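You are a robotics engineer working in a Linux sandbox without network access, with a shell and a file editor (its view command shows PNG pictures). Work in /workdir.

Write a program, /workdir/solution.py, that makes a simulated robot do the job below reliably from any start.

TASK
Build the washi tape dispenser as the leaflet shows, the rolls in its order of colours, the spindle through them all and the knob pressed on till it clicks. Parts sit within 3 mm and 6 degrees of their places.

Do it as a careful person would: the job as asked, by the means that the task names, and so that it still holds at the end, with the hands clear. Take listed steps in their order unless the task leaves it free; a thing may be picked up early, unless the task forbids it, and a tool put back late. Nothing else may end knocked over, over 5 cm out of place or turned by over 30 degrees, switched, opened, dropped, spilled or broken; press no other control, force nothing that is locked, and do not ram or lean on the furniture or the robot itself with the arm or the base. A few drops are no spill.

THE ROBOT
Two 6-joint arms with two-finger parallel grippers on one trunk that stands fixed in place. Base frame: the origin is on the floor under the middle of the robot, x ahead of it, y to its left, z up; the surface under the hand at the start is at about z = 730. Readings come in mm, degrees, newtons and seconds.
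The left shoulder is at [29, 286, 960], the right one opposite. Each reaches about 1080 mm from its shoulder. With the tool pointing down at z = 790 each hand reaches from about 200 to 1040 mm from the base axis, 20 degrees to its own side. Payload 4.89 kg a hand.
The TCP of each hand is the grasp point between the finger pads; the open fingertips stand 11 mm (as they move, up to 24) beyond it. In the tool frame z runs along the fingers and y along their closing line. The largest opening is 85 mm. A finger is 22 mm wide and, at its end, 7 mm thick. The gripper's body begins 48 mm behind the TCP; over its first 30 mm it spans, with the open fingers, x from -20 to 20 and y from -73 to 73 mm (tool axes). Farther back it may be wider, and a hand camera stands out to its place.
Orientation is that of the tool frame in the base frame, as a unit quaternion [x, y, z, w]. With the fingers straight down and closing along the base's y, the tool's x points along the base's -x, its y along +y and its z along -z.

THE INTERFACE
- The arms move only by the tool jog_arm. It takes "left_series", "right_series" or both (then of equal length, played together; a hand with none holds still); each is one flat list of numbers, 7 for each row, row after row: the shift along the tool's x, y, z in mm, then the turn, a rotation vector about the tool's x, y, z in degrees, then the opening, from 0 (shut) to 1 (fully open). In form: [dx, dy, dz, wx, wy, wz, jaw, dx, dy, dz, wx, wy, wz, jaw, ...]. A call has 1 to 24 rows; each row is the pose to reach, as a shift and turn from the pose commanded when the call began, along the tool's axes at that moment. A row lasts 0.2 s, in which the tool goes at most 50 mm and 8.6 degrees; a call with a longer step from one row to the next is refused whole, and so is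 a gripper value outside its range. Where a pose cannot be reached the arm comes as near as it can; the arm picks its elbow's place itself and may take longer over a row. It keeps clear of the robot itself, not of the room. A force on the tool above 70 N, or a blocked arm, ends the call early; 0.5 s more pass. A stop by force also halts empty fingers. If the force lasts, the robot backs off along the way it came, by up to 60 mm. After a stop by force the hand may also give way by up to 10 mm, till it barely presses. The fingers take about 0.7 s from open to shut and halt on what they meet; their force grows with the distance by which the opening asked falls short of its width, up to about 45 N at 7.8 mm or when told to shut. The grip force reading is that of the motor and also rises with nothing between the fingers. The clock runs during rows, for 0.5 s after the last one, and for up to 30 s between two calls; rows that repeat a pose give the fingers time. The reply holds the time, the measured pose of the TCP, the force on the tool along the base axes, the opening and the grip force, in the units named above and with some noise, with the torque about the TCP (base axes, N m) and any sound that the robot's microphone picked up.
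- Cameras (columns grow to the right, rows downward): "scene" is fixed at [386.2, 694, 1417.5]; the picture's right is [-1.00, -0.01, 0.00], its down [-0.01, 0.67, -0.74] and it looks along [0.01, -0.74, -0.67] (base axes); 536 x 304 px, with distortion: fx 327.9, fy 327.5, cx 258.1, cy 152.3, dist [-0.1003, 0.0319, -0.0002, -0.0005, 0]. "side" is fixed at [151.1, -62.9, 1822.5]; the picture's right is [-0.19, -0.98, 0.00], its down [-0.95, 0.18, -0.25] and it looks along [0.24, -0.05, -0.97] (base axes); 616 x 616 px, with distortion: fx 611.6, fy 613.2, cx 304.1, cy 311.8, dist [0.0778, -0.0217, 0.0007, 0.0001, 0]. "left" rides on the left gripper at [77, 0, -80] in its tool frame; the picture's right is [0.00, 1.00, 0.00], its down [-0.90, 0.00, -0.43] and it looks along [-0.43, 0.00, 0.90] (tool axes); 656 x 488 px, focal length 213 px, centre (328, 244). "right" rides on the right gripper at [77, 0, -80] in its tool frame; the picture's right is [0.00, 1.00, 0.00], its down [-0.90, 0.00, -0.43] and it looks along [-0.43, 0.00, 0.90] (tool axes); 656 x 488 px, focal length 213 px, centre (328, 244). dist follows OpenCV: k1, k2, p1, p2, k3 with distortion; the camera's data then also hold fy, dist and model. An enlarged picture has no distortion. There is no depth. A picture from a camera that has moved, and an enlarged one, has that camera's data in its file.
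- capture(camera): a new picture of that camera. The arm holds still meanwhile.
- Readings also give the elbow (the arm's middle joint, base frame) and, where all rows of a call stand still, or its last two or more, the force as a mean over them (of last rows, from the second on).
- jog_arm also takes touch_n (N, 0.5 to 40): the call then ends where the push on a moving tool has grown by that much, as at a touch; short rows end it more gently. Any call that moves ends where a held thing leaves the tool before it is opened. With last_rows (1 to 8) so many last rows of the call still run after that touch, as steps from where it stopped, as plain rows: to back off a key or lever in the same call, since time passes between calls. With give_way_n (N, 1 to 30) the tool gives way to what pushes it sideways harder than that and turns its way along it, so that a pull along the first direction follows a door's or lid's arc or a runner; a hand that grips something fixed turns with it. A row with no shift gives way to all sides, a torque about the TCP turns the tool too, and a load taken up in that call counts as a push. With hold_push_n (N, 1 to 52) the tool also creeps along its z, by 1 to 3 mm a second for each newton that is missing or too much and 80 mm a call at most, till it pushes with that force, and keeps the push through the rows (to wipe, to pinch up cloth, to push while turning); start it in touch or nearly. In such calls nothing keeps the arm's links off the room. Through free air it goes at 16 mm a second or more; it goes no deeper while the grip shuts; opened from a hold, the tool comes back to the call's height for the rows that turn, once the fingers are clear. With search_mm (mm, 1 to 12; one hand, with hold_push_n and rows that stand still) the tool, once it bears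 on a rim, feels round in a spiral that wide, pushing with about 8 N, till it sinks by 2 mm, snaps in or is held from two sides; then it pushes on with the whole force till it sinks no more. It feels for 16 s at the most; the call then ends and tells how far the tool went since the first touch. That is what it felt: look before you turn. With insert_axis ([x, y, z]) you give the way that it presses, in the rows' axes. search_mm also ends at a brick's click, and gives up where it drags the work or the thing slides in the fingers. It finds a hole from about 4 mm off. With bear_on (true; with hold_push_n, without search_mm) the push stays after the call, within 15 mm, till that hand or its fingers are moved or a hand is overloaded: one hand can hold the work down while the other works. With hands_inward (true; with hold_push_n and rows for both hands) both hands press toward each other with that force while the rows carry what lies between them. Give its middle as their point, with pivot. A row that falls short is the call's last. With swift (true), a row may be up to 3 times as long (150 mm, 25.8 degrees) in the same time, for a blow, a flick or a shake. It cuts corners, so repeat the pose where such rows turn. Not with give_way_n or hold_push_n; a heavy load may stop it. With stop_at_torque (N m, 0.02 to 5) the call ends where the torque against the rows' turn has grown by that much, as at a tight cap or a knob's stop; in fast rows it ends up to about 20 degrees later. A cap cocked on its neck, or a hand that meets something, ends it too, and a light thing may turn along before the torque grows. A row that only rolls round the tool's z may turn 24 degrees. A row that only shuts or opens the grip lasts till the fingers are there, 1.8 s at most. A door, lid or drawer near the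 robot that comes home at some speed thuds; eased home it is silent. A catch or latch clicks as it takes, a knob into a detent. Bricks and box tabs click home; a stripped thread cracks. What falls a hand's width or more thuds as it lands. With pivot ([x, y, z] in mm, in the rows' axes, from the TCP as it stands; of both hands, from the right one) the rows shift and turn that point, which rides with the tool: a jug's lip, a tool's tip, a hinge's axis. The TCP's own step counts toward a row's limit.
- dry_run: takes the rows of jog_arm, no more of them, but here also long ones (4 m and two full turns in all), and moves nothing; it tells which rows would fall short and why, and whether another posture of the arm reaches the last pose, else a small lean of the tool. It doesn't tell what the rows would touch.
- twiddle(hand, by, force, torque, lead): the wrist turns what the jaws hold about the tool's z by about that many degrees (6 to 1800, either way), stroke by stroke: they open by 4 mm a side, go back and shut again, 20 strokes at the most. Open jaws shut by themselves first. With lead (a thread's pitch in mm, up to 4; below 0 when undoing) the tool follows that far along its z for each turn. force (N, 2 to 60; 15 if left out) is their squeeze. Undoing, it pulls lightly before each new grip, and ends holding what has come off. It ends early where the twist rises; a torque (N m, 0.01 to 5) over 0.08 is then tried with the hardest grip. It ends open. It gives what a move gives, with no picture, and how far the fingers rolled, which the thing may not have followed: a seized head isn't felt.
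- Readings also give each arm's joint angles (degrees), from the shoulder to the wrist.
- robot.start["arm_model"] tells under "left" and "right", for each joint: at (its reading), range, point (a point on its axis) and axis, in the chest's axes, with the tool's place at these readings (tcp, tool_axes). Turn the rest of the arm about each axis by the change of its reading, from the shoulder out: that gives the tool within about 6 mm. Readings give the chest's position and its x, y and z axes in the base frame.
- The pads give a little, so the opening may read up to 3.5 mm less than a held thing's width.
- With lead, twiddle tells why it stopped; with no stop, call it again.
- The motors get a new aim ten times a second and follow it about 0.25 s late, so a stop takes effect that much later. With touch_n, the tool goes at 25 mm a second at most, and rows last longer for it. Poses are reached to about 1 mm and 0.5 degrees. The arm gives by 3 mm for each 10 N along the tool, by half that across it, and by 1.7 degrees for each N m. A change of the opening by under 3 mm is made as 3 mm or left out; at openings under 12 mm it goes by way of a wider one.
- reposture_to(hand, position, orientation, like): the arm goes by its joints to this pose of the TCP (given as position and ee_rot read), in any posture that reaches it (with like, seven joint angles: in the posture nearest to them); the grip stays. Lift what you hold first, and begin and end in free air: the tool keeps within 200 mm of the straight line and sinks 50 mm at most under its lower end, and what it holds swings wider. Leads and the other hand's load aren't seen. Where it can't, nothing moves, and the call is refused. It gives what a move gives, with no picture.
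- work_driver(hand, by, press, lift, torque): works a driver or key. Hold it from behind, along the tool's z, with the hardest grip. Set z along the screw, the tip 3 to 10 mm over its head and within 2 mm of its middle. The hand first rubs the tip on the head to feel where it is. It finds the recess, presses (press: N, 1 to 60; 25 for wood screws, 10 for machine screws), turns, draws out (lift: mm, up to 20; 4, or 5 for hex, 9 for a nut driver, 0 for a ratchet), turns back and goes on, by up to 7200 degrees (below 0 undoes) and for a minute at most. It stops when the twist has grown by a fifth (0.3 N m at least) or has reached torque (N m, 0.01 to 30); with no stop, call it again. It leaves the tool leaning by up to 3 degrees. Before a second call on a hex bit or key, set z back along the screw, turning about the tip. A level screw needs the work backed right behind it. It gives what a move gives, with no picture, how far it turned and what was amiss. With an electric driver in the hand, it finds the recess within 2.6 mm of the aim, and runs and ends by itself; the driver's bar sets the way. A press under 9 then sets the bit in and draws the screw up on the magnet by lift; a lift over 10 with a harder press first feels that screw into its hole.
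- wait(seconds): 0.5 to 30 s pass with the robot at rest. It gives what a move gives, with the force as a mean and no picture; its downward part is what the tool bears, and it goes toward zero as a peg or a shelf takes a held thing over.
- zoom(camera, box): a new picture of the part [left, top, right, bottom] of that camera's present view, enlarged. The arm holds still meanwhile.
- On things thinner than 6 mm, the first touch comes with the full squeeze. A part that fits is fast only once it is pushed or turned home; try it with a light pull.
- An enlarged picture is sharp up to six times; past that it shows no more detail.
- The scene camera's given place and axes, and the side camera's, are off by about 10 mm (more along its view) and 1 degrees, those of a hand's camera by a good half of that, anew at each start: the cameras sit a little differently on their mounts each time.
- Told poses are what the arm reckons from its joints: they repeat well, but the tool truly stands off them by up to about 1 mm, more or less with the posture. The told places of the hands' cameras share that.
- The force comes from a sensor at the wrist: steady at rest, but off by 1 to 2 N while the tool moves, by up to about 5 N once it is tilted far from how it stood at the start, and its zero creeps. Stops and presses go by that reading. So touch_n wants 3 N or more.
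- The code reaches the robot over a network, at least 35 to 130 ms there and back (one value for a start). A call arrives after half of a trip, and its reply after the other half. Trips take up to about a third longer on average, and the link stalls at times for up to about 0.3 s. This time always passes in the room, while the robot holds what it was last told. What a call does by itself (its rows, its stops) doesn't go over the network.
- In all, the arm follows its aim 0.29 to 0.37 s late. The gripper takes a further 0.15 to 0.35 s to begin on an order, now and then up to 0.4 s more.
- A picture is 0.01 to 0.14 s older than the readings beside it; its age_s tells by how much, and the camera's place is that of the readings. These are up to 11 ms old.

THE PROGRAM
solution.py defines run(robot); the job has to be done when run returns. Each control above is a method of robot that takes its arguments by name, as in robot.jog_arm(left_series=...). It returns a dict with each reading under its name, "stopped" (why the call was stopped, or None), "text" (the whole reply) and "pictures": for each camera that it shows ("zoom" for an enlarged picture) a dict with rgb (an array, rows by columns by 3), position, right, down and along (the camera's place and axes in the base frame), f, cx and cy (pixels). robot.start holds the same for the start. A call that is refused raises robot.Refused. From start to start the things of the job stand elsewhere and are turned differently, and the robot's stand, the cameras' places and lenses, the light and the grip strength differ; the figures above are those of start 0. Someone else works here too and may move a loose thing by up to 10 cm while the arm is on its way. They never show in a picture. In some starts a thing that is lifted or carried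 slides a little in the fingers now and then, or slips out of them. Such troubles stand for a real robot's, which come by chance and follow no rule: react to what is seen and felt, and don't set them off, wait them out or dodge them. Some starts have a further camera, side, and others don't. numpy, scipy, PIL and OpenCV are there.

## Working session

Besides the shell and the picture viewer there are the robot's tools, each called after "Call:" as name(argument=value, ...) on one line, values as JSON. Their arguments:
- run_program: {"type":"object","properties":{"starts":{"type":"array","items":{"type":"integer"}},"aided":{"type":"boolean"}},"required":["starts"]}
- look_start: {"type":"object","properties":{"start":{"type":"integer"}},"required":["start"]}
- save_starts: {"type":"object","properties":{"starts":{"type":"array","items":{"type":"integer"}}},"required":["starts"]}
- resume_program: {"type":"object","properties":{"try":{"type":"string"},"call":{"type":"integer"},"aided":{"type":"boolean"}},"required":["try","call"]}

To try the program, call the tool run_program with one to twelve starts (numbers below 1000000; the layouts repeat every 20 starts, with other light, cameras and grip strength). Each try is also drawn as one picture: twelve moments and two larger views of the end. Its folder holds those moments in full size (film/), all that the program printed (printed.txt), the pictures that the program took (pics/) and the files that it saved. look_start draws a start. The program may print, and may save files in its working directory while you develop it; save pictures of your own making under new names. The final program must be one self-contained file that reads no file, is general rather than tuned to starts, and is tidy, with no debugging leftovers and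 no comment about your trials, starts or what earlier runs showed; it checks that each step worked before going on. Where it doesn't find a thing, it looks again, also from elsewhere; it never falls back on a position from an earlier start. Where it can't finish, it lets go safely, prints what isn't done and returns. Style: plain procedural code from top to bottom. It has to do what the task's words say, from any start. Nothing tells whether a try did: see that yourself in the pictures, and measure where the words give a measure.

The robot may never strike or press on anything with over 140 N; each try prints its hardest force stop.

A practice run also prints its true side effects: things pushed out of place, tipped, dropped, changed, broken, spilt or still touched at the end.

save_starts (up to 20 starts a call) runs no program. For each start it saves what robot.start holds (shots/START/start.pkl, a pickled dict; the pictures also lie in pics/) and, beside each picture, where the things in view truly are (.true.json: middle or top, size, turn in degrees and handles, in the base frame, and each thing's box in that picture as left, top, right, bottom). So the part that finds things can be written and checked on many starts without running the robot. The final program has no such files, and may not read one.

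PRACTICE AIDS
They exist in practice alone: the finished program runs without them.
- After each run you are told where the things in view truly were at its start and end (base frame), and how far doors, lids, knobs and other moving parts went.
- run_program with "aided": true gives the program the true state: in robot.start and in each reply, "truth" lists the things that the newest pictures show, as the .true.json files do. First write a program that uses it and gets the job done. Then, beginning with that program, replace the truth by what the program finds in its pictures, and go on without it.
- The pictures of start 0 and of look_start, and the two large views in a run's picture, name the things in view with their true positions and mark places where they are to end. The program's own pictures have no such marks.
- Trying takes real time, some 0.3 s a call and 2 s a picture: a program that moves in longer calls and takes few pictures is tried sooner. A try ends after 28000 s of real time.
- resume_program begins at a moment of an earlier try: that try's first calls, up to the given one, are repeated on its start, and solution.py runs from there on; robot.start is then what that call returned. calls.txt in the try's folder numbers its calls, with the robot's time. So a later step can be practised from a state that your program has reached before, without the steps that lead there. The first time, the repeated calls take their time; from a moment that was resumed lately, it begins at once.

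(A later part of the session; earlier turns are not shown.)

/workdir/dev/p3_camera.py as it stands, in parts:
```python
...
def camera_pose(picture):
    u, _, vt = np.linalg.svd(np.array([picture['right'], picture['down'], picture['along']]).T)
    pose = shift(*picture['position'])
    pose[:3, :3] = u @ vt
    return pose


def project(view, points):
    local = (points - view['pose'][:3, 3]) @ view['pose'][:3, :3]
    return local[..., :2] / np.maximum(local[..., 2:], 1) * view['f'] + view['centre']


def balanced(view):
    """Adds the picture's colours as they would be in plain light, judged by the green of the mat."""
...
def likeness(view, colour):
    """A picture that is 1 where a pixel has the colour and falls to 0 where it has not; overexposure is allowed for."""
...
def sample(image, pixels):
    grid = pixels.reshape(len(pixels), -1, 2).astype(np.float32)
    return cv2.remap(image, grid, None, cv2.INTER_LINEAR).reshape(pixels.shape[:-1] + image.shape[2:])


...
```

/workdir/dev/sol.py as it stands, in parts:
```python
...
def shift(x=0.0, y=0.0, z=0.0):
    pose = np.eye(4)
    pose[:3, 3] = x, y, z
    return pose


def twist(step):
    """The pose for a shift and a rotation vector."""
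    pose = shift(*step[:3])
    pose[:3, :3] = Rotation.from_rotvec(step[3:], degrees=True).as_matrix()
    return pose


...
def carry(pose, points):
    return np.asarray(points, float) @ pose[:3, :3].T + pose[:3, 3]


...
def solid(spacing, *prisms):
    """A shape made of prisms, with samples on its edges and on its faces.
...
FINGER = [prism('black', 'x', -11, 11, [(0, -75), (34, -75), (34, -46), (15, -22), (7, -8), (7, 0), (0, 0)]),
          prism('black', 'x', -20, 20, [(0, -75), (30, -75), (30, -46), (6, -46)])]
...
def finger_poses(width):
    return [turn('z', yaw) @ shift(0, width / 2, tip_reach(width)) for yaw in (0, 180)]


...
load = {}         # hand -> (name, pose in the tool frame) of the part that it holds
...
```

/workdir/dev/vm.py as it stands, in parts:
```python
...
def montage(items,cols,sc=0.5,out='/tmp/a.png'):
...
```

```bash
cd /workdir/dev && cat t10.py vis.py vm.py truth.py lib2.py; head -c 3000 ../alltruth.txt; ls ../runs
```

```text
from vis import *; from sol import *; import pickle, time, sys
D=pickle.load(open('dev/data1.pkl','rb')); GT=pickle.load(open('dev/gt1.pkl','rb')); it=[]
def key(n): return 'cheek' if 'cheek' in n else n.split()[0] if 'roll' in n else n.split()[-1]
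for s,(V,T,b) in D.items():
    where.clear(); where['board']=where['base']=b; t0=time.time(); line_=[]
    for v in V.values(): balanced(v)
    for n,v in V.items():
        if 'truth' not in v: continue
        k=key(n); nm=k if k!='cheek' else n[-1]+' cheek'; tr=v['truth']
        W=[V['wide -270'],V['wide 0']] if k in ROLLS else [V['wide 270'],V['wide 0']]
        p,sc=seek(W,nm,on_board(20)[:2],(200,460))
        if p is None: line_.append(k+' NONE'); continue
        if k=='cheek':
            where[nm]=p; n,v=min(((a,c) for a,c in V.items() if 'cheek' in a),key=lambda e:length(GT[s,e[0]][:3,3]-p[:3,3]))
        e0=length(p[:3,3]-GT[s,n][:3,3])
        q,sc2=refine([v],nm,p); e=q[:3,3]-GT[s,n][:3,3]; tilt=angle_between(q[:3,2],UP); tilt=min(tilt,180-tilt)
        line_.append('%s %.2f e%.0f > %.2f xy%.1f z%.1f t%.0f/%d'%(k,sc,e0,sc2,length(e[:2]),e[2],tilt,tr['tilt']))
        it.append(('%d %s %.2f'%(s,k,sc2),overlay(v,[(SHAPES[k],q)],25)))
    print(s,round(time.time()-t0),' | '.join(line_))
import sys; sys.path.insert(0,'/workdir/dev')
import numpy as np, cv2, sol
from vm import montage
def overlay(view,items,crop=None,blockers=()):
    im=view['rgb'].astype('u1').copy(); S=2; im=cv2.resize(im,None,fx=S,fy=S); allp=[]
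    for shape,pose in items:
        idx,out=sol.seen_edges(view,shape,pose,list(blockers)); p=(sol.project(view,sol.carry(pose,shape['edges'][idx,0]))+.5)*S-.5
        allp.append((sol.project(view,sol.carry(pose,shape['edges'][:,0]))+.5)*S)
        for q,o in zip(p,out): cv2.circle(im,(int(round(q[0])),int(round(q[1]))),1,(255,0,0) if o else (0,0,255),-1)
    if crop is not None and allp:
        p=np.vstack(allp); lo=(p.min(0)-crop).clip(0).astype(int); hi=(p.max(0)+crop).astype(int)
        c=im[lo[1]:hi[1],lo[0]:hi[0]]
        if c.size>100: im=c
    return im
import sys,cv2,numpy as np,pickle
def montage(items,cols,sc=0.5,out='/tmp/a.png'):
    T=[]
    for n,im in items:
        im=np.clip(im,0,255).astype('u1')
        if im.ndim==2: im=np.dstack([im]*3)
        W,H=int(656*sc),int(488*sc); t=np.zeros((H,W,3),'u1'); s=min(H/im.shape[0],W/im.shape[1]); im=cv2.resize(im,None,fx=s,fy=s,interpolation=cv2.INTER_AREA)[:H,:W]
        t[:im.shape[0],:im.shape[1]]=im[:,:,::-1]; cv2.putText(t,str(n),(3,14),0,.45,(0,0,255),1); T.append(t)
    while len(T)%cols: T.append(T[0]*0)
    cv2.imwrite(out,np.vstack([np.hstack(T[i:i+cols]) for i in range(0,len(T),cols)]))
if __name__=='__main__':
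    V,_=pickle.load(open(sys.argv[1]+'/views.pkl','rb'))
    montage([(k,v['rgb']) for k,v in V.items()],6,0.42)
import re,ast,numpy as np
T={}
for l in open('/workdir/alltruth.txt'):
    if l.startswith('====='): n=int(l.split()[1]); T[n]=[]; continue
    m=re.match(r'\s+(.*?) (\[.*?\]) (\[.*?\]) (\S+) (\S+) (\[.*\])',l)
    T[n].append((m[1],np.array(ast.literal_eval(m[2])),float(m[4]),float(m[5])))
def base(n):
    s=[t for t in T[n] if t[0]=='dispenser base']
    if s: return s[0][1][:2]
    c=[t[1] for t in T[n] if t[0]=='white cheek']
    if len(c)==2: return np.array([max(c[0][0],c[1][0])-5,c[0][1]-220])
    s=[t for t in T[n] if t[0]=='wooden spindle']
    return s[0][1][:2]-[130,4]
if __name__=='__main__':
  for n in T:
    b=base(n); rl=[t[1][:2] for t in T[n] if 'roll' in t[0]]
    lf=[(t[1][:2]-b,t[2]) for t in T[n] if 'leaflet' in t[0]]
    dR=[np.hypot(*(p-[60,-420])) for p in rl]; dL=[np.hypot(*(p-[60,420])) for p in rl]
    print(n,b,'L %.0f R %.0f'%(np.hypot(*(b-[60,420+57])),np.hypot(*(b-[60,-420-57]))),'rolls R %.0f..%.0f'%(min(dR),max(dR)),'relx %.0f..%.0f'%(min(p[0] for p in rl)-b[0],max(p[0] for p in rl)-b[0]),'rely %.0f..%.0f'%(min(p[1] for p in rl)-b[1],max(p[1] for p in rl)-b[1]),lf,[(t[0][:4],(t[1][:2]-b).astype(int).tolist(),t[2],t[3]) for t in T[n] if t[0][:4] in('gold','red ','wood') and 'reel' not in t[0] and 'spindle' not in t[0] and 'tin' not in t[0]])
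import numpy as np, cv2, pickle
from scipy.spatial.transform import Rotation as Rot
S = {'cmd': {}, 'jaw': {'left': 1., 'right': 1.}}
def rot(ax, a): return Rot.from_euler(ax, a, degrees=True).as_matrix()
D0 = np.diag([-1., 1., -1.])
def down(yaw=0.0, pitch=0.0, roll=0.0): return rot('z', yaw) @ rot('y', pitch) @ rot('x', roll) @ D0
def pose(h):
    r = S['last']
    return np.array(r[h + '_position'], float), Rot.from_quat(r[h + '_ee_rot']).as_matrix()
def go(robot, h, p=None, R=None, jaw=None, step=40., turn=8., hold=0, tag='', **kw):
    p0, R0 = S['cmd'].get(h) or pose(h)
    if R is None: R = R0
    if p is None: p = p0
    if jaw is not None: S['jaw'][h] = jaw / 85
    p = np.array(p, float)
    w = Rot.from_matrix(R0.T @ R).as_rotvec(degrees=True)
    d = R0.T @ (p - p0)
    n = max(1, int(np.ceil(max(np.linalg.norm(d) / step, np.linalg.norm(w) / turn))))
    m = min(n, 24 - hold)
    rows = []
    for i in list(range(1, m + 1)) + [m] * hold:
        rows += list(d * i / n) + list(w * i / n) + [S['jaw'][h]]
    r = robot.jog_arm(**{h + '_series': [float(v) for v in rows]}, **kw)
    S['last'] = r
    S['cmd'][h] = (p0 + R0 @ d * m / n, R0 @ Rot.from_rotvec(w * m / n, degrees=True).as_matrix())
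    if n > m and not r['stopped']:
        return go(robot, h, p, R, jaw, step, turn, hold, tag, **kw)
    pm, Rm = pose(h)
    print(tag, h[0], np.round(p, 1), 'err', np.round(pm - p, 1), np.round(Rot.from_matrix(Rm @ R.T).as_rotvec(degrees=True), 1), 'F', r[h + '_wrist_force'], r[h + '_width'], r[h + '_finger_force'], (r['stopped'] or '')[:12], r['time'])
    known = [l for l in r['text'].split('\n') if not l.startswith(('left_', 'right_', 'time', 'chest', 'stop')) and 'joints allow' not in l]
    if known: print('   >>', known)
    if r['stopped'] or 'out of reach' in r['text']: S['cmd'][h] = None
    return r
def shot(robot, name, cam, box=None):
    r = robot.capture(camera=cam) if box is None else robot.zoom(camera=cam, box=[int(v) for v in box])
    p = dict(r['pictures'][cam if box is None else 'zoom'])
    cv2.imwrite(name + '.png', p['rgb'][:, :, ::-1])
    if cam in ('left', 'right'): p['tool'] = pose(cam); p['width'] = S['last'][cam + '_width']
    pickle.dump(p, open(name + '.pkl', 'wb'))
    return p
HAND = [218, 200, 438, 364]
def tcp(c, R, d): return np.array(c, float) - d * R[:, 2]
===== 0 ['scene', 'right', 'left', 'side'] [617.0, 154.3, 1031.6] [547.0, -323.6, 1065.8] [0.0, -0.1, 959.9]
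   blue washi roll [398.0, -284.0, 745.0] [43.0, 43.0, 15.0] 2.0 0 [738.0, 753.0]
   dispenser leaflet [714.0, -77.0, 863.0] [420.0, 193.0, 265.0] -75.0 0 [730.0, 995.0]
   gold front bar [250.0, 258.0, 744.0] [175.0, 16.0, 12.0] -117.0 0 [738.0, 750.0]
   green washi roll [408.0, -489.0, 745.0] [43.0, 43.0, 15.0] 144.0 0 [738.0, 753.0]
   orange washi roll [330.0, -347.0, 745.0] [43.0, 43.0, 15.0] -132.0 0 [738.0, 753.0]
   pink washi roll [222.0, -333.0, 745.0] [43.0, 43.0, 15.0] 62.0 22 [727.0, 763.0]
   purple washi roll [238.0, -405.0, 745.0] [43.0, 43.0, 15.0] 24.0 0 [738.0, 753.0]
   red end knob [368.0, 275.0, 746.0] [34.0, 34.0, 16.0] 122.0 0 [738.0, 754.0]
   shut green tin [607.0, 375.0, 740.0] [50.0, 50.0, 21.0] -85.0 0 [730.0, 751.0]
   shut purple tin [500.0, 380.0, 740.0] [50.0, 50.0, 21.0] -78.0 0 [730.0, 751.0]
   teal washi roll [522.0, -363.0, 745.0] [43.0, 43.0, 15.0] -1.0 0 [738.0, 753.0]
   white cheek [290.0, 100.0, 766.0] [8.0, 88.0, 57.0] 0.0 0 [738.0, 795.0]
   white cheek [370.0, 100.0, 766.0] [8.0, 88.0, 57.0] 0.0 0 [738.0, 795.0]
   wooden back rail [505.0, 125.0, 751.0] [175.0, 16.0, 12.0] -90.0 0 [745.0, 757.0]
   wooden spindle [495.0, -116.0, 756.0] [34.0, 34.0, 186.0] -81.0 90 [739.0, 773.0]
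   yellow washi roll [267.0, -491.0, 745.0] [43.0, 43.0, 15.0] 124.0 0 [738.0, 753.0]
===== 1 ['scene', 'right', 'left', 'side'] [579.5, 238.1, 1080.8] [577.7, -293.8, 998.4] [0.1, 0.1, 960.0]
   blue washi roll [668.0, -134.0, 744.0] [43.0, 43.0, 15.0] -9.0 18 [729.0, 758.0]
   gold front bar [938.0, 229.0, 751.0] [175.0, 16.0, 12.0] 125.0 5 [738.0, 763.0]
   green washi roll [726.0, -19.0, 745.0] [43.0, 43.0, 15.0] 15.0 0 [738.0, 753.0]
   orange washi roll [666.0, -325.0, 743.0] [43.0, 43.0, 15.0] 116.0 16 [728.0, 759.0]
   pink washi roll [710.0, 56.0, 745.0] [43.0, 43.0, 15.0] 5.0 0 [738.0, 753.0]
   purple washi roll [893.0, -288.0, 745.0] [43.0, 43.0, 15.0] -7.0 0 [738.0, 753.0]
   red end knob [681.0, 126.0, 746.0] [34.0, 34.0, 16.0] 161.0 0 [738.0, 754.0]
   teal washi roll [763.0, -121.0, 745.0] [43.0, 43.0, 15.0] 131.0 0 [738.0, 753.0]
   white cheek [740.0, 250.0, 766.0] [8.0, 88.0, 57.0] 0.0 0 [738.0, 795.0]
   white cheek [820.0, 250.0, 766.0] [8.0, 88.0, 57.0] 0.0 0 [738.0, 795.0]
   wooden back rail [773.0, 417.0, 744.0] [175.0, 16.0, 12.0] -98.0 0 [738.0, 750.0]
   wooden spindle [945.0, 34.0, 756.0] [34.0, 34.0, 186.0] -86.0 90 [739.0, 773.0]
   yellow washi roll [870.0, -363.0, 745.0] [43.0, 43.0, 15.0] 102.0 0 [738.0, 753.0]
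===== 2 ['scene', 'right', 'left', 'side'] [573.8, 215.7, 1058.2] [568.9, -255.8, 1009.0] [-0.2, 0.0, 959.9]
   blue washi roll [662.0, -104.0, 745.0] [43.0, 43.0, 15.0] 2.0 0 [738.0, 753.0]
   dispenser base [515.0, 30.0, 752.0] [196.0, 100.0, 28.0] -90.0 0 [738.0, 766.0]
   gold front bar [544.0, 443.0, 739.0] [175.0, 16.0, 12.0] 177.0 35 [729.0, 748.0]
   green project board 002_start0
003_start0
004_start0
005_start0
006_start0
007_start0
008_start0
009_start0
010_start0
010_start1
011_start1
011_start13
011_start16
011_start18
011_start2
011_start3
011_start5
011_start7
011_start8
```

View /workdir/start0/pics/000_side.png

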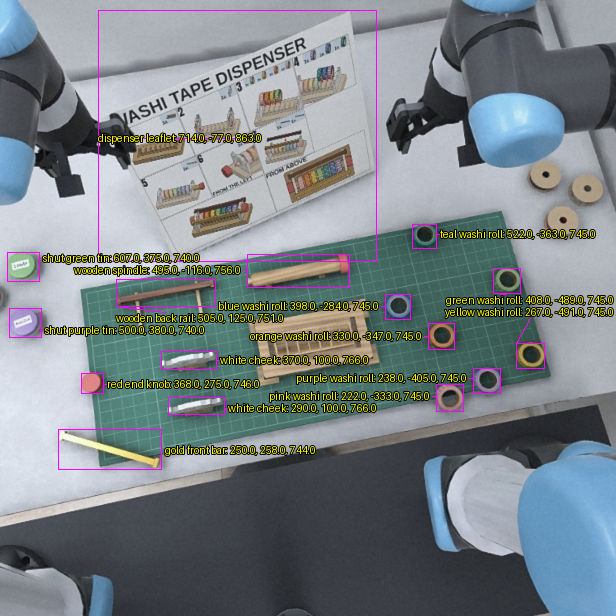

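```bash
cd /workdir && cut -c4-40 alltruth.txt | grep -v '^==' | sed 's/ \[.*//' | sort | uniq -c | sort -rn | head -40; grep -E "tin|reel|jar|box|spool" alltruth.txt | awk -F'[' '{print $1, $3, $NF}' | sort | uniq -c | sort -rn | head -12; ls runs/005_start0 runs/006_start0 runs/007_start0 runs/009_start0
cat > dev/t11.py <<'E'
from vis import *; from sol import *; import pickle
D=pickle.load(open('dev/data1.pkl','rb')); it=[]
for s,(V,T,b) in D.items():
    for n,v in V.items():
        if 'gold' in n or 'knob' in n:
            balanced(v); it.append(('%d %s'%(s,n),v['rgb'])); it.append(('',likeness(v,'gold' if 'gold' in n else 'red')*255))
montage(it,6,0.42)
E
PYTHONPATH=dev python3 dev/t11.py
```

```text
     40 white cheek
     20 yellow washi roll
     20 wooden spindle
     20 wooden back rail
     20 teal washi roll
     20 red end knob
     20 purple washi roll
     20 pink washi roll
     20 orange washi roll
     20 green washi roll
     20 gold front bar
     20 blue washi roll
     12 dispenser leaflet
     11 green project board
     11 dispenser base
      8 shut purple tin
      6 shut green tin
      5 red ribbon reel
      2 blue ribbon reel
      1 white ribbon reel
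      8    shut purple tin  50.0, 50.0, 21.0] -78.0 0  730.0, 751.0]
      6    shut green tin  50.0, 50.0, 21.0] -85.0 0  730.0, 751.0]
      5    red ribbon reel  56.0, 56.0, 18.0] -90.0 0  730.0, 748.0]
      2    blue ribbon reel  56.0, 56.0, 18.0] -90.0 0  730.0, 748.0]
      1    white ribbon reel  56.0, 56.0, 18.0] -90.0 0  730.0, 748.0]
runs/005_start0:
calls.txt
film
film.png
h0.pkl
h0.png
h1.pkl
h1.png
h2.pkl
h2.png
h3.pkl
h3.png
h3s.pkl
h3s.png
h4.pkl
h4.png
h5.pkl
h5.png
h6.pkl
h6.png
h7.pkl
h7.png
pics
printed.txt
solution.py

runs/006_start0:
c0.pkl
c0.png
c1.pkl
c1.png
calls.txt
film
film.png
k0.pkl
k0.png
pics
printed.txt
s0.pkl
s0.png
s1.pkl
s1.png
s2.pkl
s2.png
solution.py

runs/007_start0:
calls.txt
film
film.png
k0.pkl
k0.png
pics
printed.txt
s0.pkl
s0.png
s1.pkl
s1.png
s2.pkl
s2.png
s3.pkl
s3.png
s4.pkl
s4.png
solution.py

runs/009_start0:
calls.txt
film
film.png
k1.pkl
k1.png
k2.pkl
k2.png
k3.pkl
k3.png
k4.pkl
k4.png
k5.pkl
k5.png
pics
printed.txt
solution.pyTraceback (most recent call last):
  File "/workdir/dev/t11.py", line 1, in <module>
    from vis import *; from sol import *; import pickle
    ^^^^^^^^^^^^^^^^^
  File "/workdir/dev/vis.py", line 2, in <module>
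    import numpy as np, cv2, sol
ModuleNotFoundError: No module named 'cv2'
```

View /tmp/a.png

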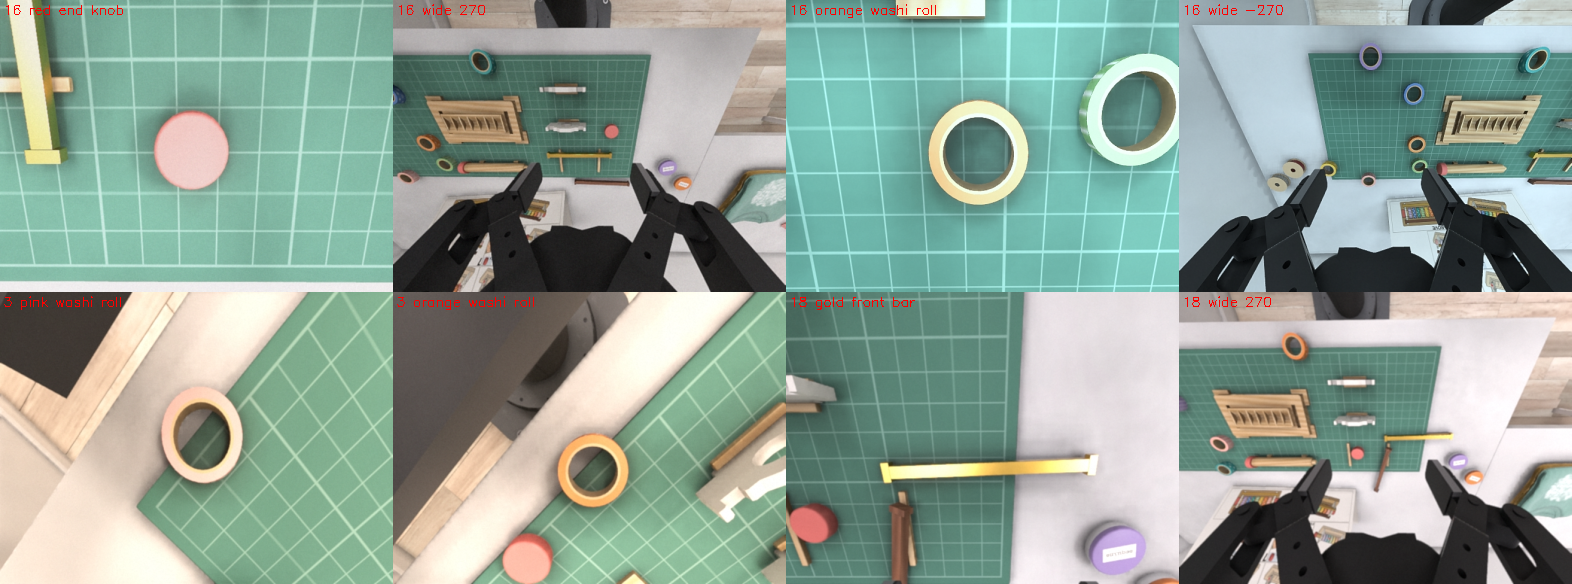

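```bash
cd /workdir && python3 dev/t11.py
```

```text
(no output)
```

View /tmp/a.png

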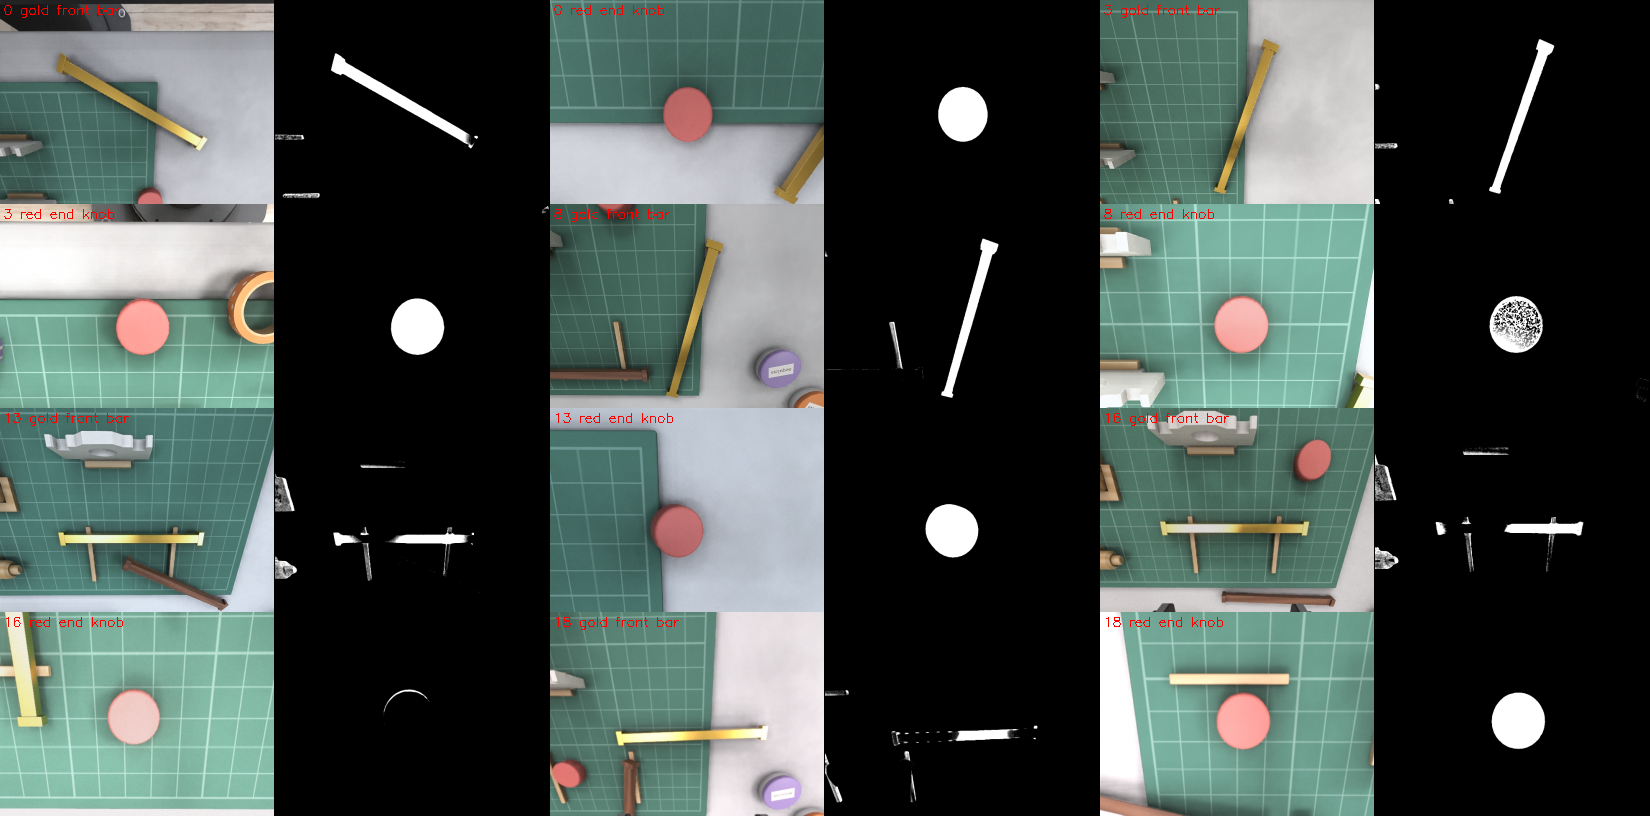

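```bash
cd /workdir && cat > dev/t12.py <<'E'
from vis import *; from sol import *; import pickle
D=pickle.load(open('dev/data1.pkl','rb')); GT=pickle.load(open('dev/gt1.pkl','rb'))
np.set_printoptions(precision=2,suppress=True,linewidth=200)
for s,(V,T,b) in D.items():
    for n,v in V.items():
        if 'gold' in n and s in (13,16,18,0):
            balanced(v); P=GT[s,n]
            pts=carry(P,[[0,y,5] for y in range(-80,81,16)]); px=project(v,pts)
            hsv=sample(cv2.cvtColor(v['image'],cv2.COLOR_RGB2HSV),px); raw=sample(v['rgb'],px)
            print(s,' '.join('%d,%d,%d(%.0f %.2f %.2f)'%(*r,*h) for r,h in zip(raw,hsv)))
            tb=project(v,carry(b,[[0,430,-8]])); print('   table',sample(v['rgb'],tb),sample(cv2.cvtColor(v['image'],cv2.COLOR_RGB2HSV),tb))
        if 'knob' in n:
            balanced(v); px=project(v,GT[s,n][None,:3,3]); print(s,'knob',sample(v['rgb'],px),sample(cv2.cvtColor(v['image'],cv2.COLOR_RGB2HSV),px),np.percentile(v['rgb'],[50,99.8],axis=(0,1)).ravel())
E
python3 dev/t12.py
cat > dev/t13.py <<'E'
from vis import *; from sol import *; import pickle,glob
M={'left':twist([1.65,4.1,-1.4,.33,-.16,-.35]),'right':twist([7.1,1.1,-4.1,-.13,-.05,-.05])}
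it=[]
for f in ['005_start0/h1','005_start0/h3','005_start0/h4','005_start0/h5','006_start0/c0','007_start0/s0','007_start0/s1','009_start0/k1','009_start0/k2']:
    p=pickle.load(open('runs/'+f+'.pkl','rb'))
    if 'tool' not in p: continue
    t=shift(*p['tool'][0]); t[:3,:3]=p['tool'][1]
    im=p['rgb'].copy()
    best=None
    for h in M:
        pass
    h='left' if f.split('/')[1] in ('h4','h5','c0','k1','k2') else 'right'
    told=camera_pose(p); v=dict(rgb=im,pose=told@M[h],f=p['f'],centre=np.array([p['cx'],p['cy']])-.5)
    for fp in finger_poses(p['width']):
        for q in project(v,carry(t@fp,solid(2,*FINGER)['edges'][:,0])): cv2.circle(im,tuple(int(a) for a in q.clip(-1e4,1e4)),1,(255,0,0),-1)
    it.append((f+' %.0f'%p['width'],im))
montage(it,3,0.75)
E
python3 dev/t13.py
```

```text
0 143,114,53(42 0.64 0.68) 157,129,60(43 0.63 0.75) 164,135,63(44 0.62 0.79) 179,148,72(43 0.61 0.86) 184,153,73(44 0.61 0.88) 174,144,68(44 0.61 0.83) 163,135,64(44 0.61 0.78) 179,148,70(44 0.61 0.86) 220,185,92(44 0.59 1.05) 247,232,140(53 0.45 1.17) 246,248,191(64 0.25 1.19)
   table [[193 192 199]] [[219.78   0.02   0.94]]
0 knob [[194 107 106]] [[2.24 0.46 0.92]] [ 78. 114. 104. 213. 216. 223.]
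3 knob [[255 166 158]] [[5.06 0.34 0.69]] [133. 180. 160. 255. 255. 255.]
8 knob [[248 179 175]] [[6.63 0.26 0.66]] [121. 177. 160. 250. 253. 255.]
13 237,222,131(49 0.49 1.04) 235,242,172(60 0.32 1.03) 239,249,214(64 0.18 1.05) 238,247,215(64 0.17 1.05) 237,246,183(62 0.29 1.05) 235,215,120(48 0.53 1.02) 171,146,72(43 0.61 0.74) 180,155,78(44 0.60 0.79) 216,189,96(45 0.59 0.95) 241,235,146(53 0.44 1.05) 238,246,211(62 0.19 1.05)
   table [[0 0 0]] [[0. 0. 0.]]
13 knob [[187 108 109]] [[2.62 0.46 0.87]] [182. 187. 198. 199. 208. 220.]
16 222,217,149(64 0.30 0.94) 215,214,196(91 0.07 0.93) 219,216,214(194 0.04 0.94) 219,216,214(192 0.04 0.95) 220,217,200(90 0.06 0.94) 218,199,116(53 0.44 0.90) 149,119,53(44 0.63 0.61) 149,118,54(43 0.62 0.61) 171,136,61(44 0.62 0.71) 206,171,84(46 0.57 0.86) 219,206,128(57 0.38 0.90)
   table [[0 0 0]] [[0. 0. 0.]]
16 knob [[241 204 199]] [[17.6   0.09  0.59]] [132. 186. 166. 245. 241. 241.]
18 254,255,166(71 0.36 0.97) 255,255,211(81 0.18 0.97) 254,254,226(94 0.12 0.97) 255,254,219(86 0.14 0.97) 254,254,166(71 0.35 0.97) 255,211,104(48 0.57 0.91) 224,177,84(45 0.60 0.80) 249,197,95(45 0.59 0.89) 255,246,129(64 0.48 0.94) 255,255,195(76 0.24 0.97) 255,255,254(168 0.06 0.97)
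   table [[231 223 227]] [[197.91   0.04   0.86]]
18 knob [[254 172 166]] [[5.05 0.31 0.75]] [112. 160. 144. 255. 255. 255.]
```

View /tmp/a.png

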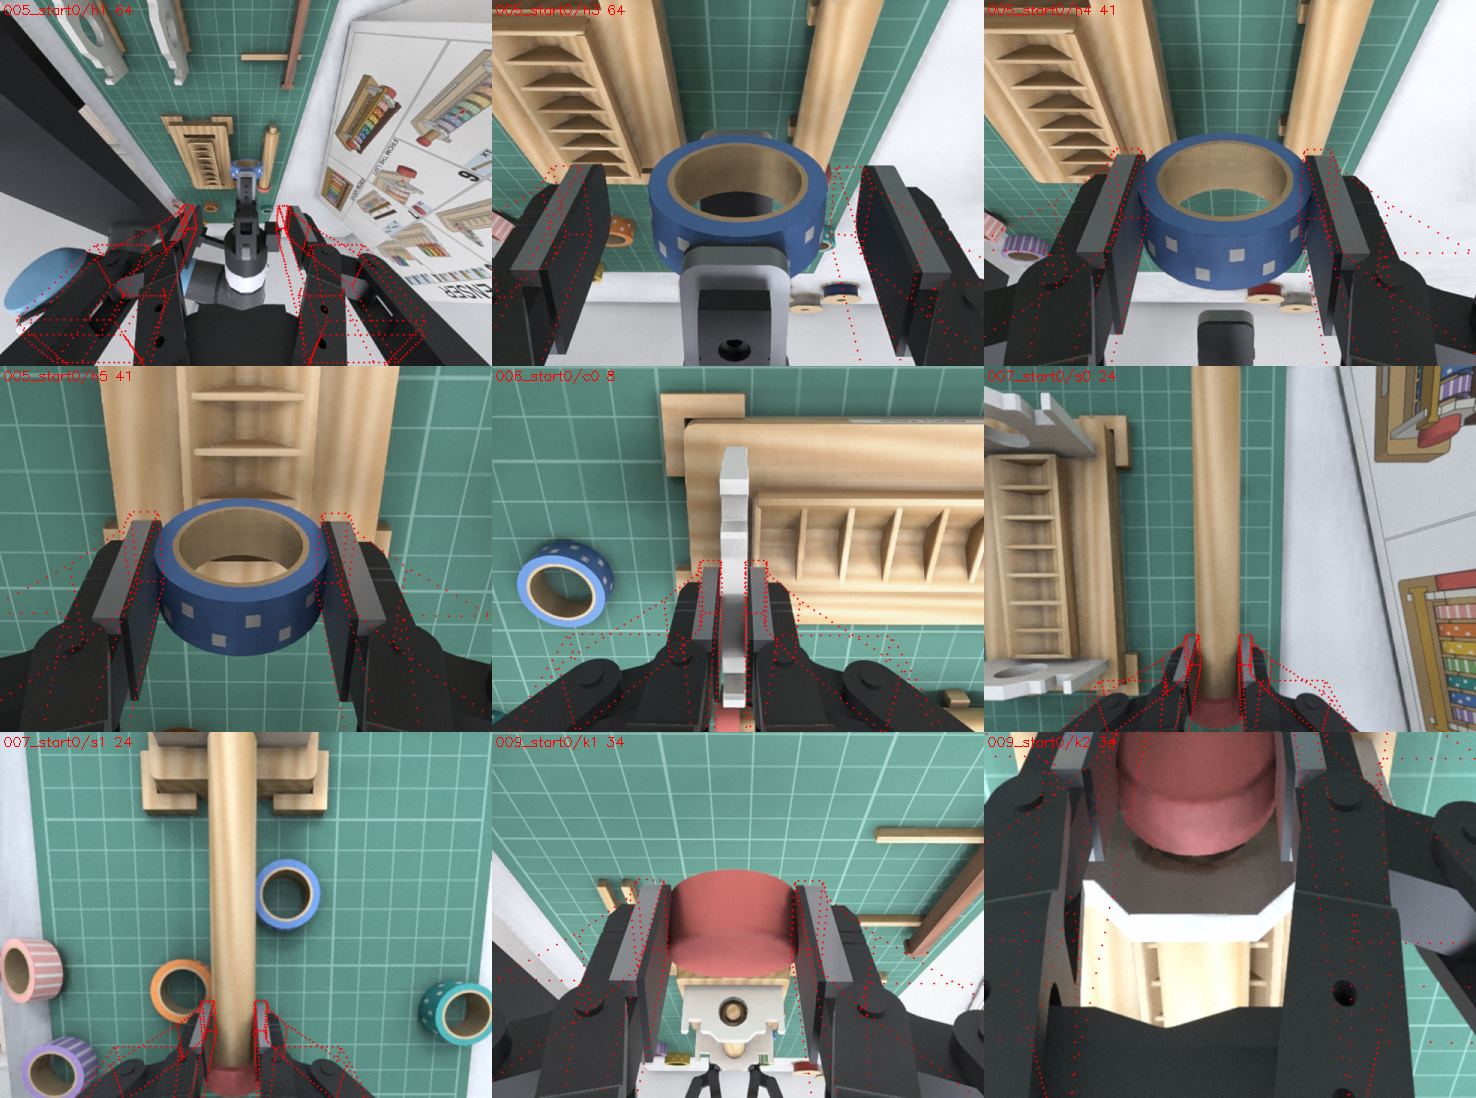

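```bash
cd /workdir && cat runs/009_start0/printed.txt | cut -c1-220; sed -n '/^def run/,$p' runs/009_start0/solution.py; cat runs/006_start0/printed.txt | cut -c1-170 | head -24
```

```text
 r [ 365.1 -218.2  787.6] err [-0.1  0.  -0.9] [0. 0. 0.] F [-0.2, -0.2, -0.4] 45.1 0.0  75.7
 r [ 365.  -226.2  786.7] err [ 0.  -0.8 -1. ] [0. 0. 0.] F [-0.6, 0.4, 0.2] 45.1 0.0  76.6
 r [ 365.  -226.2  786.7] err [-0.1 -0.7 -0.8] [ 0.  -0.   0.2] F [-0.6, 0.3, 0.4] 33.7 44.9  78.4
home r [ 364.9 -217.9  785.9] err [ 0.3 -2.7 -0.2] [ 0.1  0.1 -0. ] F [-0.1, -0.6, 0.1] 33.7 44.8 stopped in r 80.3
 l [368.  287.3 786.4] err [ 0.2 -0.3  0.7] [-0.2 -0.1 -0.2] F [1.1, 0.2, -0.9] 50.0 0.0  81.4
 l [368.  287.3 761.4] err [-0.4 -0.5  0.1] [-0.2 -0.1 -0.2] F [1.8, 0.5, -1.1] 50.0 0.1  83.5
grip l [368.  287.3 761.4] err [-0.4 -0.3  0.3] [-0.2 -0.2 -0.2] F [1.5, 0.1, -0.2] 33.7 44.5  85.5
[-2.54230485  0.4        19.59659884]
 l [367.6 287.  851.7] err [-0.4 -0.3 -0.1] [ 0.  -0.2  0. ] F [1.2, 0.0, -1.4] 33.7 44.7  86.8
 l [400. 150. 860.] err [-0.7 -0.3  0.3] [-0.2 -0.1  0. ] F [1.8, 0.5, -0.9] 33.7 44.7  90.0
 l [365.4  26.4 862. ] err [-0.8 -0.6  0.4] [-0.   0.2 -0.1] F [3.5, -0.4, -1.2] 33.7 44.8  93.6
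[9.1, 24.8, 0.0, 147.0, 186.8, 31.2, 107.5]
 l [365.4   1.4 790. ] err [-0.7 -0.4  0.1] [-0.   0.1 -0.3] F [3.2, -0.7, -1.2] 33.7 45.0  95.1
 l [365.4 -13.6 790. ] err [-0.3 -0.1  0.2] [ 0.1  0.1 -0.2] F [3.0, -0.9, -1.0] 33.7 44.5  97.9
knob centre [-3.000e-01  8.990e+01  7.782e+02]
L l [365.1 -15.  789.9] err [-0.2 -0.7  0.3] [ 0.1  0.1 -0.2] F [3.2, 0.2, -1.3] 33.7 44.8  99.7
   knob [-0.5 87.9  0.2] right [365.0, -220.1, 785.8] [0.3, -0.2, -0.1]
L l [365.1 -16.3 789.6] err [-0.1  0.1  0.6] [ 0.1  0.1 -0.2] F [3.3, 1.9, -1.2] 33.7 44.2  101.4
   knob [-0.4 87.4  0.2] right [365.0, -220.0, 785.8] [-0.3, -0.6, 0.0]
L l [365.1 -17.6 789.2] err [-0.1  0.9  0.9] [ 0.2  0.1 -0. ] F [2.9, 5.4, 1.0] 33.7 44.5  103.1
   knob [-0.4 86.9  0.1] right [364.8, -219.0, 785.9] [0.2, -1.9, 0.0]
L l [365.1 -19.  788.9] err [-0.2  2.3  1. ] [ 0.2  0.1 -0. ] F [2.9, 9.4, 1.6] 33.7 45.0  104.8
   knob [-0.5 87.  -0.1] right [364.7, -219.0, 785.9] [0.3, -5.5, 0.0]
L l [365.1 -20.3 788.6] err [-0.2  3.5  1.2] [ 0.3  0.1 -0.2] F [2.3, 13.0, 1.4] 33.7 44.6  106.5
   knob [-0.5 86.8 -0.2] right [364.7, -219.1, 786.0] [0.2, -9.2, 0.2]
L l [365.1 -21.6 788.3] err [-0.1  4.6  1.6] [0.4 0.1 0. ] F [2.4, 16.7, 1.5] 33.7 44.2  108.2
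   knob [-0.4 86.6 -0.1] right [364.7, -219.1, 786.0] [0.3, -12.9, 0.4]
   >> ['heard: snap']
L l [365.1 -22.9 787.9] err [-0.1  5.4  2.5] [0.3 0.1 0.1] F [4.7, 19.4, 4.0] 33.7 44.3  109.9
   knob [-0.4 86.1  0.4] right [364.7, -218.4, 785.9] [0.1, -13.7, 0.1]
L l [365.1 -24.2 787.6] err [-0.1  6.3  2.8] [ 0.4  0.3 -0.1] F [1.7, 22.5, 4.1] 33.7 44.7  111.6
   knob [-0.4 85.7  0.4] right [364.7, -218.5, 785.9] [-0.1, -16.7, 0.4]
L l [365.1 -25.5 787.3] err [0.  7.8 2.8] [0.4 0.1 0. ] F [4.0, 26.0, 7.2] 33.7 45.4  113.3
   knob [-0.3 85.9  0.1] right [364.7, -218.4, 785.9] [0.3, -20.3, 0.6]
 l [365.1 -13.7 790.2] err [-0.4 -0.3  0.3] [0.2 0.2 0.1] F [4.2, 1.6, -0.6] 33.7 44.7  114.2
 r [ 365.1 -220.8  785.7] err [-0.6  3.1  0.2] [ 0.1 -0.1  0.2] F [-1.1, 9.8, -0.3] 33.7 44.5  115.0
 l [365.1 -13.7 790.2] err [-0.6 -4.1  0.4] [-0.1  0.1 -0.1] F [3.2, 0.2, -0.9] 50.0 0.1  117.1
 r [ 365.1 -220.8  785.7] err [-0.7  2.1  0.1] [ 0.2 -0.   0.2] F [-0.4, -0.5, -0.3] 50.0 0.1  118.8
 l [365.1   6.3 820.2] err [0.1 0.1 0. ] [-0.1  0.2  0.1] F [2.6, -0.8, -1.3] 50.0 0.1  119.6
def run(robot):
    S['last'] = robot.start
    bx, by = 365, -119.3
    S['jaw']['right'] = 0; S['jaw']['left'] = 50 / 85
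    go(robot, 'right', jaw=45)
    go(robot, 'right', pose('right')[0] + [0, -8, 0])
    go(robot, 'right', jaw=0)
    go(robot, 'right', pose('right')[0] + [0, 9, 0], step=1.5, touch_n=4, tag='home')
    Rk = down(-90, -30)
    K = np.array([368, 275, 746.])
    kt = np.array([-3., 0, 19.5])
    go(robot, 'left', K - Rk @ kt + [0, 0, 25], Rk)
    go(robot, 'left', K - Rk @ kt, step=4, touch_n=4)
    go(robot, 'left', jaw=0, tag='grip')
    kt = Rk.T @ (K - pose('left')[0]); print(kt)
    go(robot, 'left', K - Rk @ kt + [0, 0, 90])
    shot(robot, 'k1', 'left', HAND)
    go(robot, 'left', [400, 150, 860], down(0))
    Rp = down(90, 60)
    go(robot, 'left', np.array([bx, by + 130, 850]) - Rp @ kt, Rp)
    print(S['last']['left_joint angles'])
    shot(robot, 'k2', 'right', [238, 300, 418, 440])
    go(robot, 'left', np.array([bx, by + 105, 778]) - Rp @ kt, hold=2)
    shot(robot, 'k3', 'left', [188, 150, 468, 364])
    go(robot, 'left', np.array([bx, by + 90, 778]) - Rp @ kt, step=1.5, touch_n=4)
    shot(robot, 'k4', 'left', [188, 150, 468, 364])
    pl = pose('left')[0]; pr = pose('right')[0]
    print('knob centre', pl + Rp @ kt - [bx, by, 0])
    for k in range(1, 10):
        F = 5. * k
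        C = lambda R: R @ np.diag([.15, .15, .3]) @ R.T
        go(robot, 'right', pr + C(down(90)) @ [0, F, 0], tag='R')
        r = go(robot, 'left', pl + C(Rp) @ [0, -F, 0], tag='L')
        print('   knob', np.round(pose('left')[0] + Rp @ kt - [bx, by, 778], 1), 'right', r['right_position'], r['right_wrist_force'])
        if 'click' in r['text']: print(r['text'], list(r)); break
    go(robot, 'left', pl)
    go(robot, 'right', pr)
    go(robot, 'left', jaw=50)
    go(robot, 'right', jaw=50)
    go(robot, 'left', pl + [0, 20, 30])
    shot(robot, 'k5', 'left', [188, 150, 468, 364])
 r [ 450. -420.  950.] err [-0.7 -0.6 -0.2] [ 0.2 -0.1  0. ] F [0.2, 0.6, -0.3] 85.1 0.1  1.7
 l [370. 100. 860.] err [0.  0.2 0.1] [ 0.3 -0.2 -0.2] F [0.4, 0.1, -0.2] 30.3 0.0  4.7
 l [370. 100. 800.] err [ 0.  -0.6  0.2] [ 0.2 -0.1 -0. ] F [0.9, 0.9, -0.4] 30.3 0.1  6.0
grip l [370. 100. 800.] err [-0.1  0.3  0. ] [ 0.2 -0.1 -0. ] F [0.9, 1.3, -1.2] 8.1 45.0  7.6
 l [370. 100. 870.] err [ 0.2 -0.1 -0.1] [ 0.2 -0.1 -0. ] F [0.9, 0.6, -0.7] 8.1 44.4  9.1
 l [ 365.  -196.5  870. ] err [-0.8 -0.6 -0.2] [-0.2  0.1 -0.1] F [0.6, -0.1, -1.0] 8.1 45.3  12.2
 l [ 365.  -196.5  822. ] err [ 0.1 -0.2 -0.4] [ 0.   0.1 -0.2] F [0.6, 0.7, -1.2] 8.1 44.3  13.7
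ins l [ 365.  -196.5  803. ] err [-0.1  0.1  5.2] [ 0.   0.1 -0.2] F [0.7, 0.0, -0.4] 8.1 45.2 stopped in row 10 (left hand): the force on the tool changed by as much as 
   >> ["stopped in row 10 (left hand): the force on the tool changed by as much as was asked; the commanded pose now lies on the row's line, as far along as the tool got"
 l [ 364.9 -196.4  808.2] err [0. 0. 0.] [0. 0. 0.] F [0.7, -0.1, -0.9] 20.0 0.0  17.8
 l [ 365.  -196.5  880. ] err [-0.3  0.6  0.1] [0. 0. 0.] F [0.2, 0.1, -0.6] 20.0 0.0  18.8
 l [290. 100. 860.] err [-1.5  0.2 -0.2] [-0.2 -0.   0.2] F [0.2, 0.5, -0.6] 30.0 0.0  21.9
 l [290. 100. 800.] err [-0.7 -0.4 -1. ] [0.1 0.1 0.2] F [0.6, 0.2, -0.3] 30.0 0.1  23.3
grip l [290. 100. 800.] err [-0.7 -0.4 -0.9] [-0.   0.   0.2] F [1.3, 0.3, -0.4] 8.1 44.8  24.8
 l [290. 100. 870.] err [-0.9 -0.1  0. ] [0.1 0.1 0.2] F [0.4, 0.5, -1.2] 8.1 45.1  26.2
 l [365.  -43.5 870. ] err [-0.8  0.  -0.2] [-0.1  0.1  0. ] F [0.3, 0.8, -1.4] 8.1 45.2  29.3
 l [365.  -43.5 822. ] err [-0.7 -0.3 -0.6] [-0.1  0.1 -0.1] F [0.4, 0.9, -1.0] 8.1 44.8  30.7
ins l [365.  -43.5 803. ] err [-0.1 -0.4 12.5] [-0.1 -0.1 -0. ] F [1.7, -0.3, -1.4] 8.1 44.2 stopped in row 6 (left hand): the force on the tool changed by as much as was
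   >> ["stopped in row 6 (left hand): the force on the tool changed by as much as was asked; the commanded pose now lies on the row's line, as far along as the tool got"]
 l [364.9 -43.9 815.5] err [0. 0. 0.] [0. 0. 0.] F [0.2, 0.3, -0.5] 20.0 0.1  33.9
 l [365.  -43.5 880. ] err [-0.5  0.1  0.7] [ 0.  -0.1  0. ] F [0.6, 0.3, -0.7] 20.0 0.1  35.0
 l [420. 250. 900.] err [-2.1  0.2  1.1] [-0.3  0.1  0.5] F [1.2, 0.6, -0.6] 59.9 0.1  37.2
 r [ 495.  -213.4  841.5] err [-0.5  0.2  0.1] [0.2 0.  0.2] F [-0.3, 0.0, 0.8] 50.3 0.1  40.4
 r [ 495.  -213.4  767.5] err [-0.2 -0.5  0.3] [0.2 0.1 0. ] F [-0.5, 0.4, 1.6] 50.3 0.1  42.0
```

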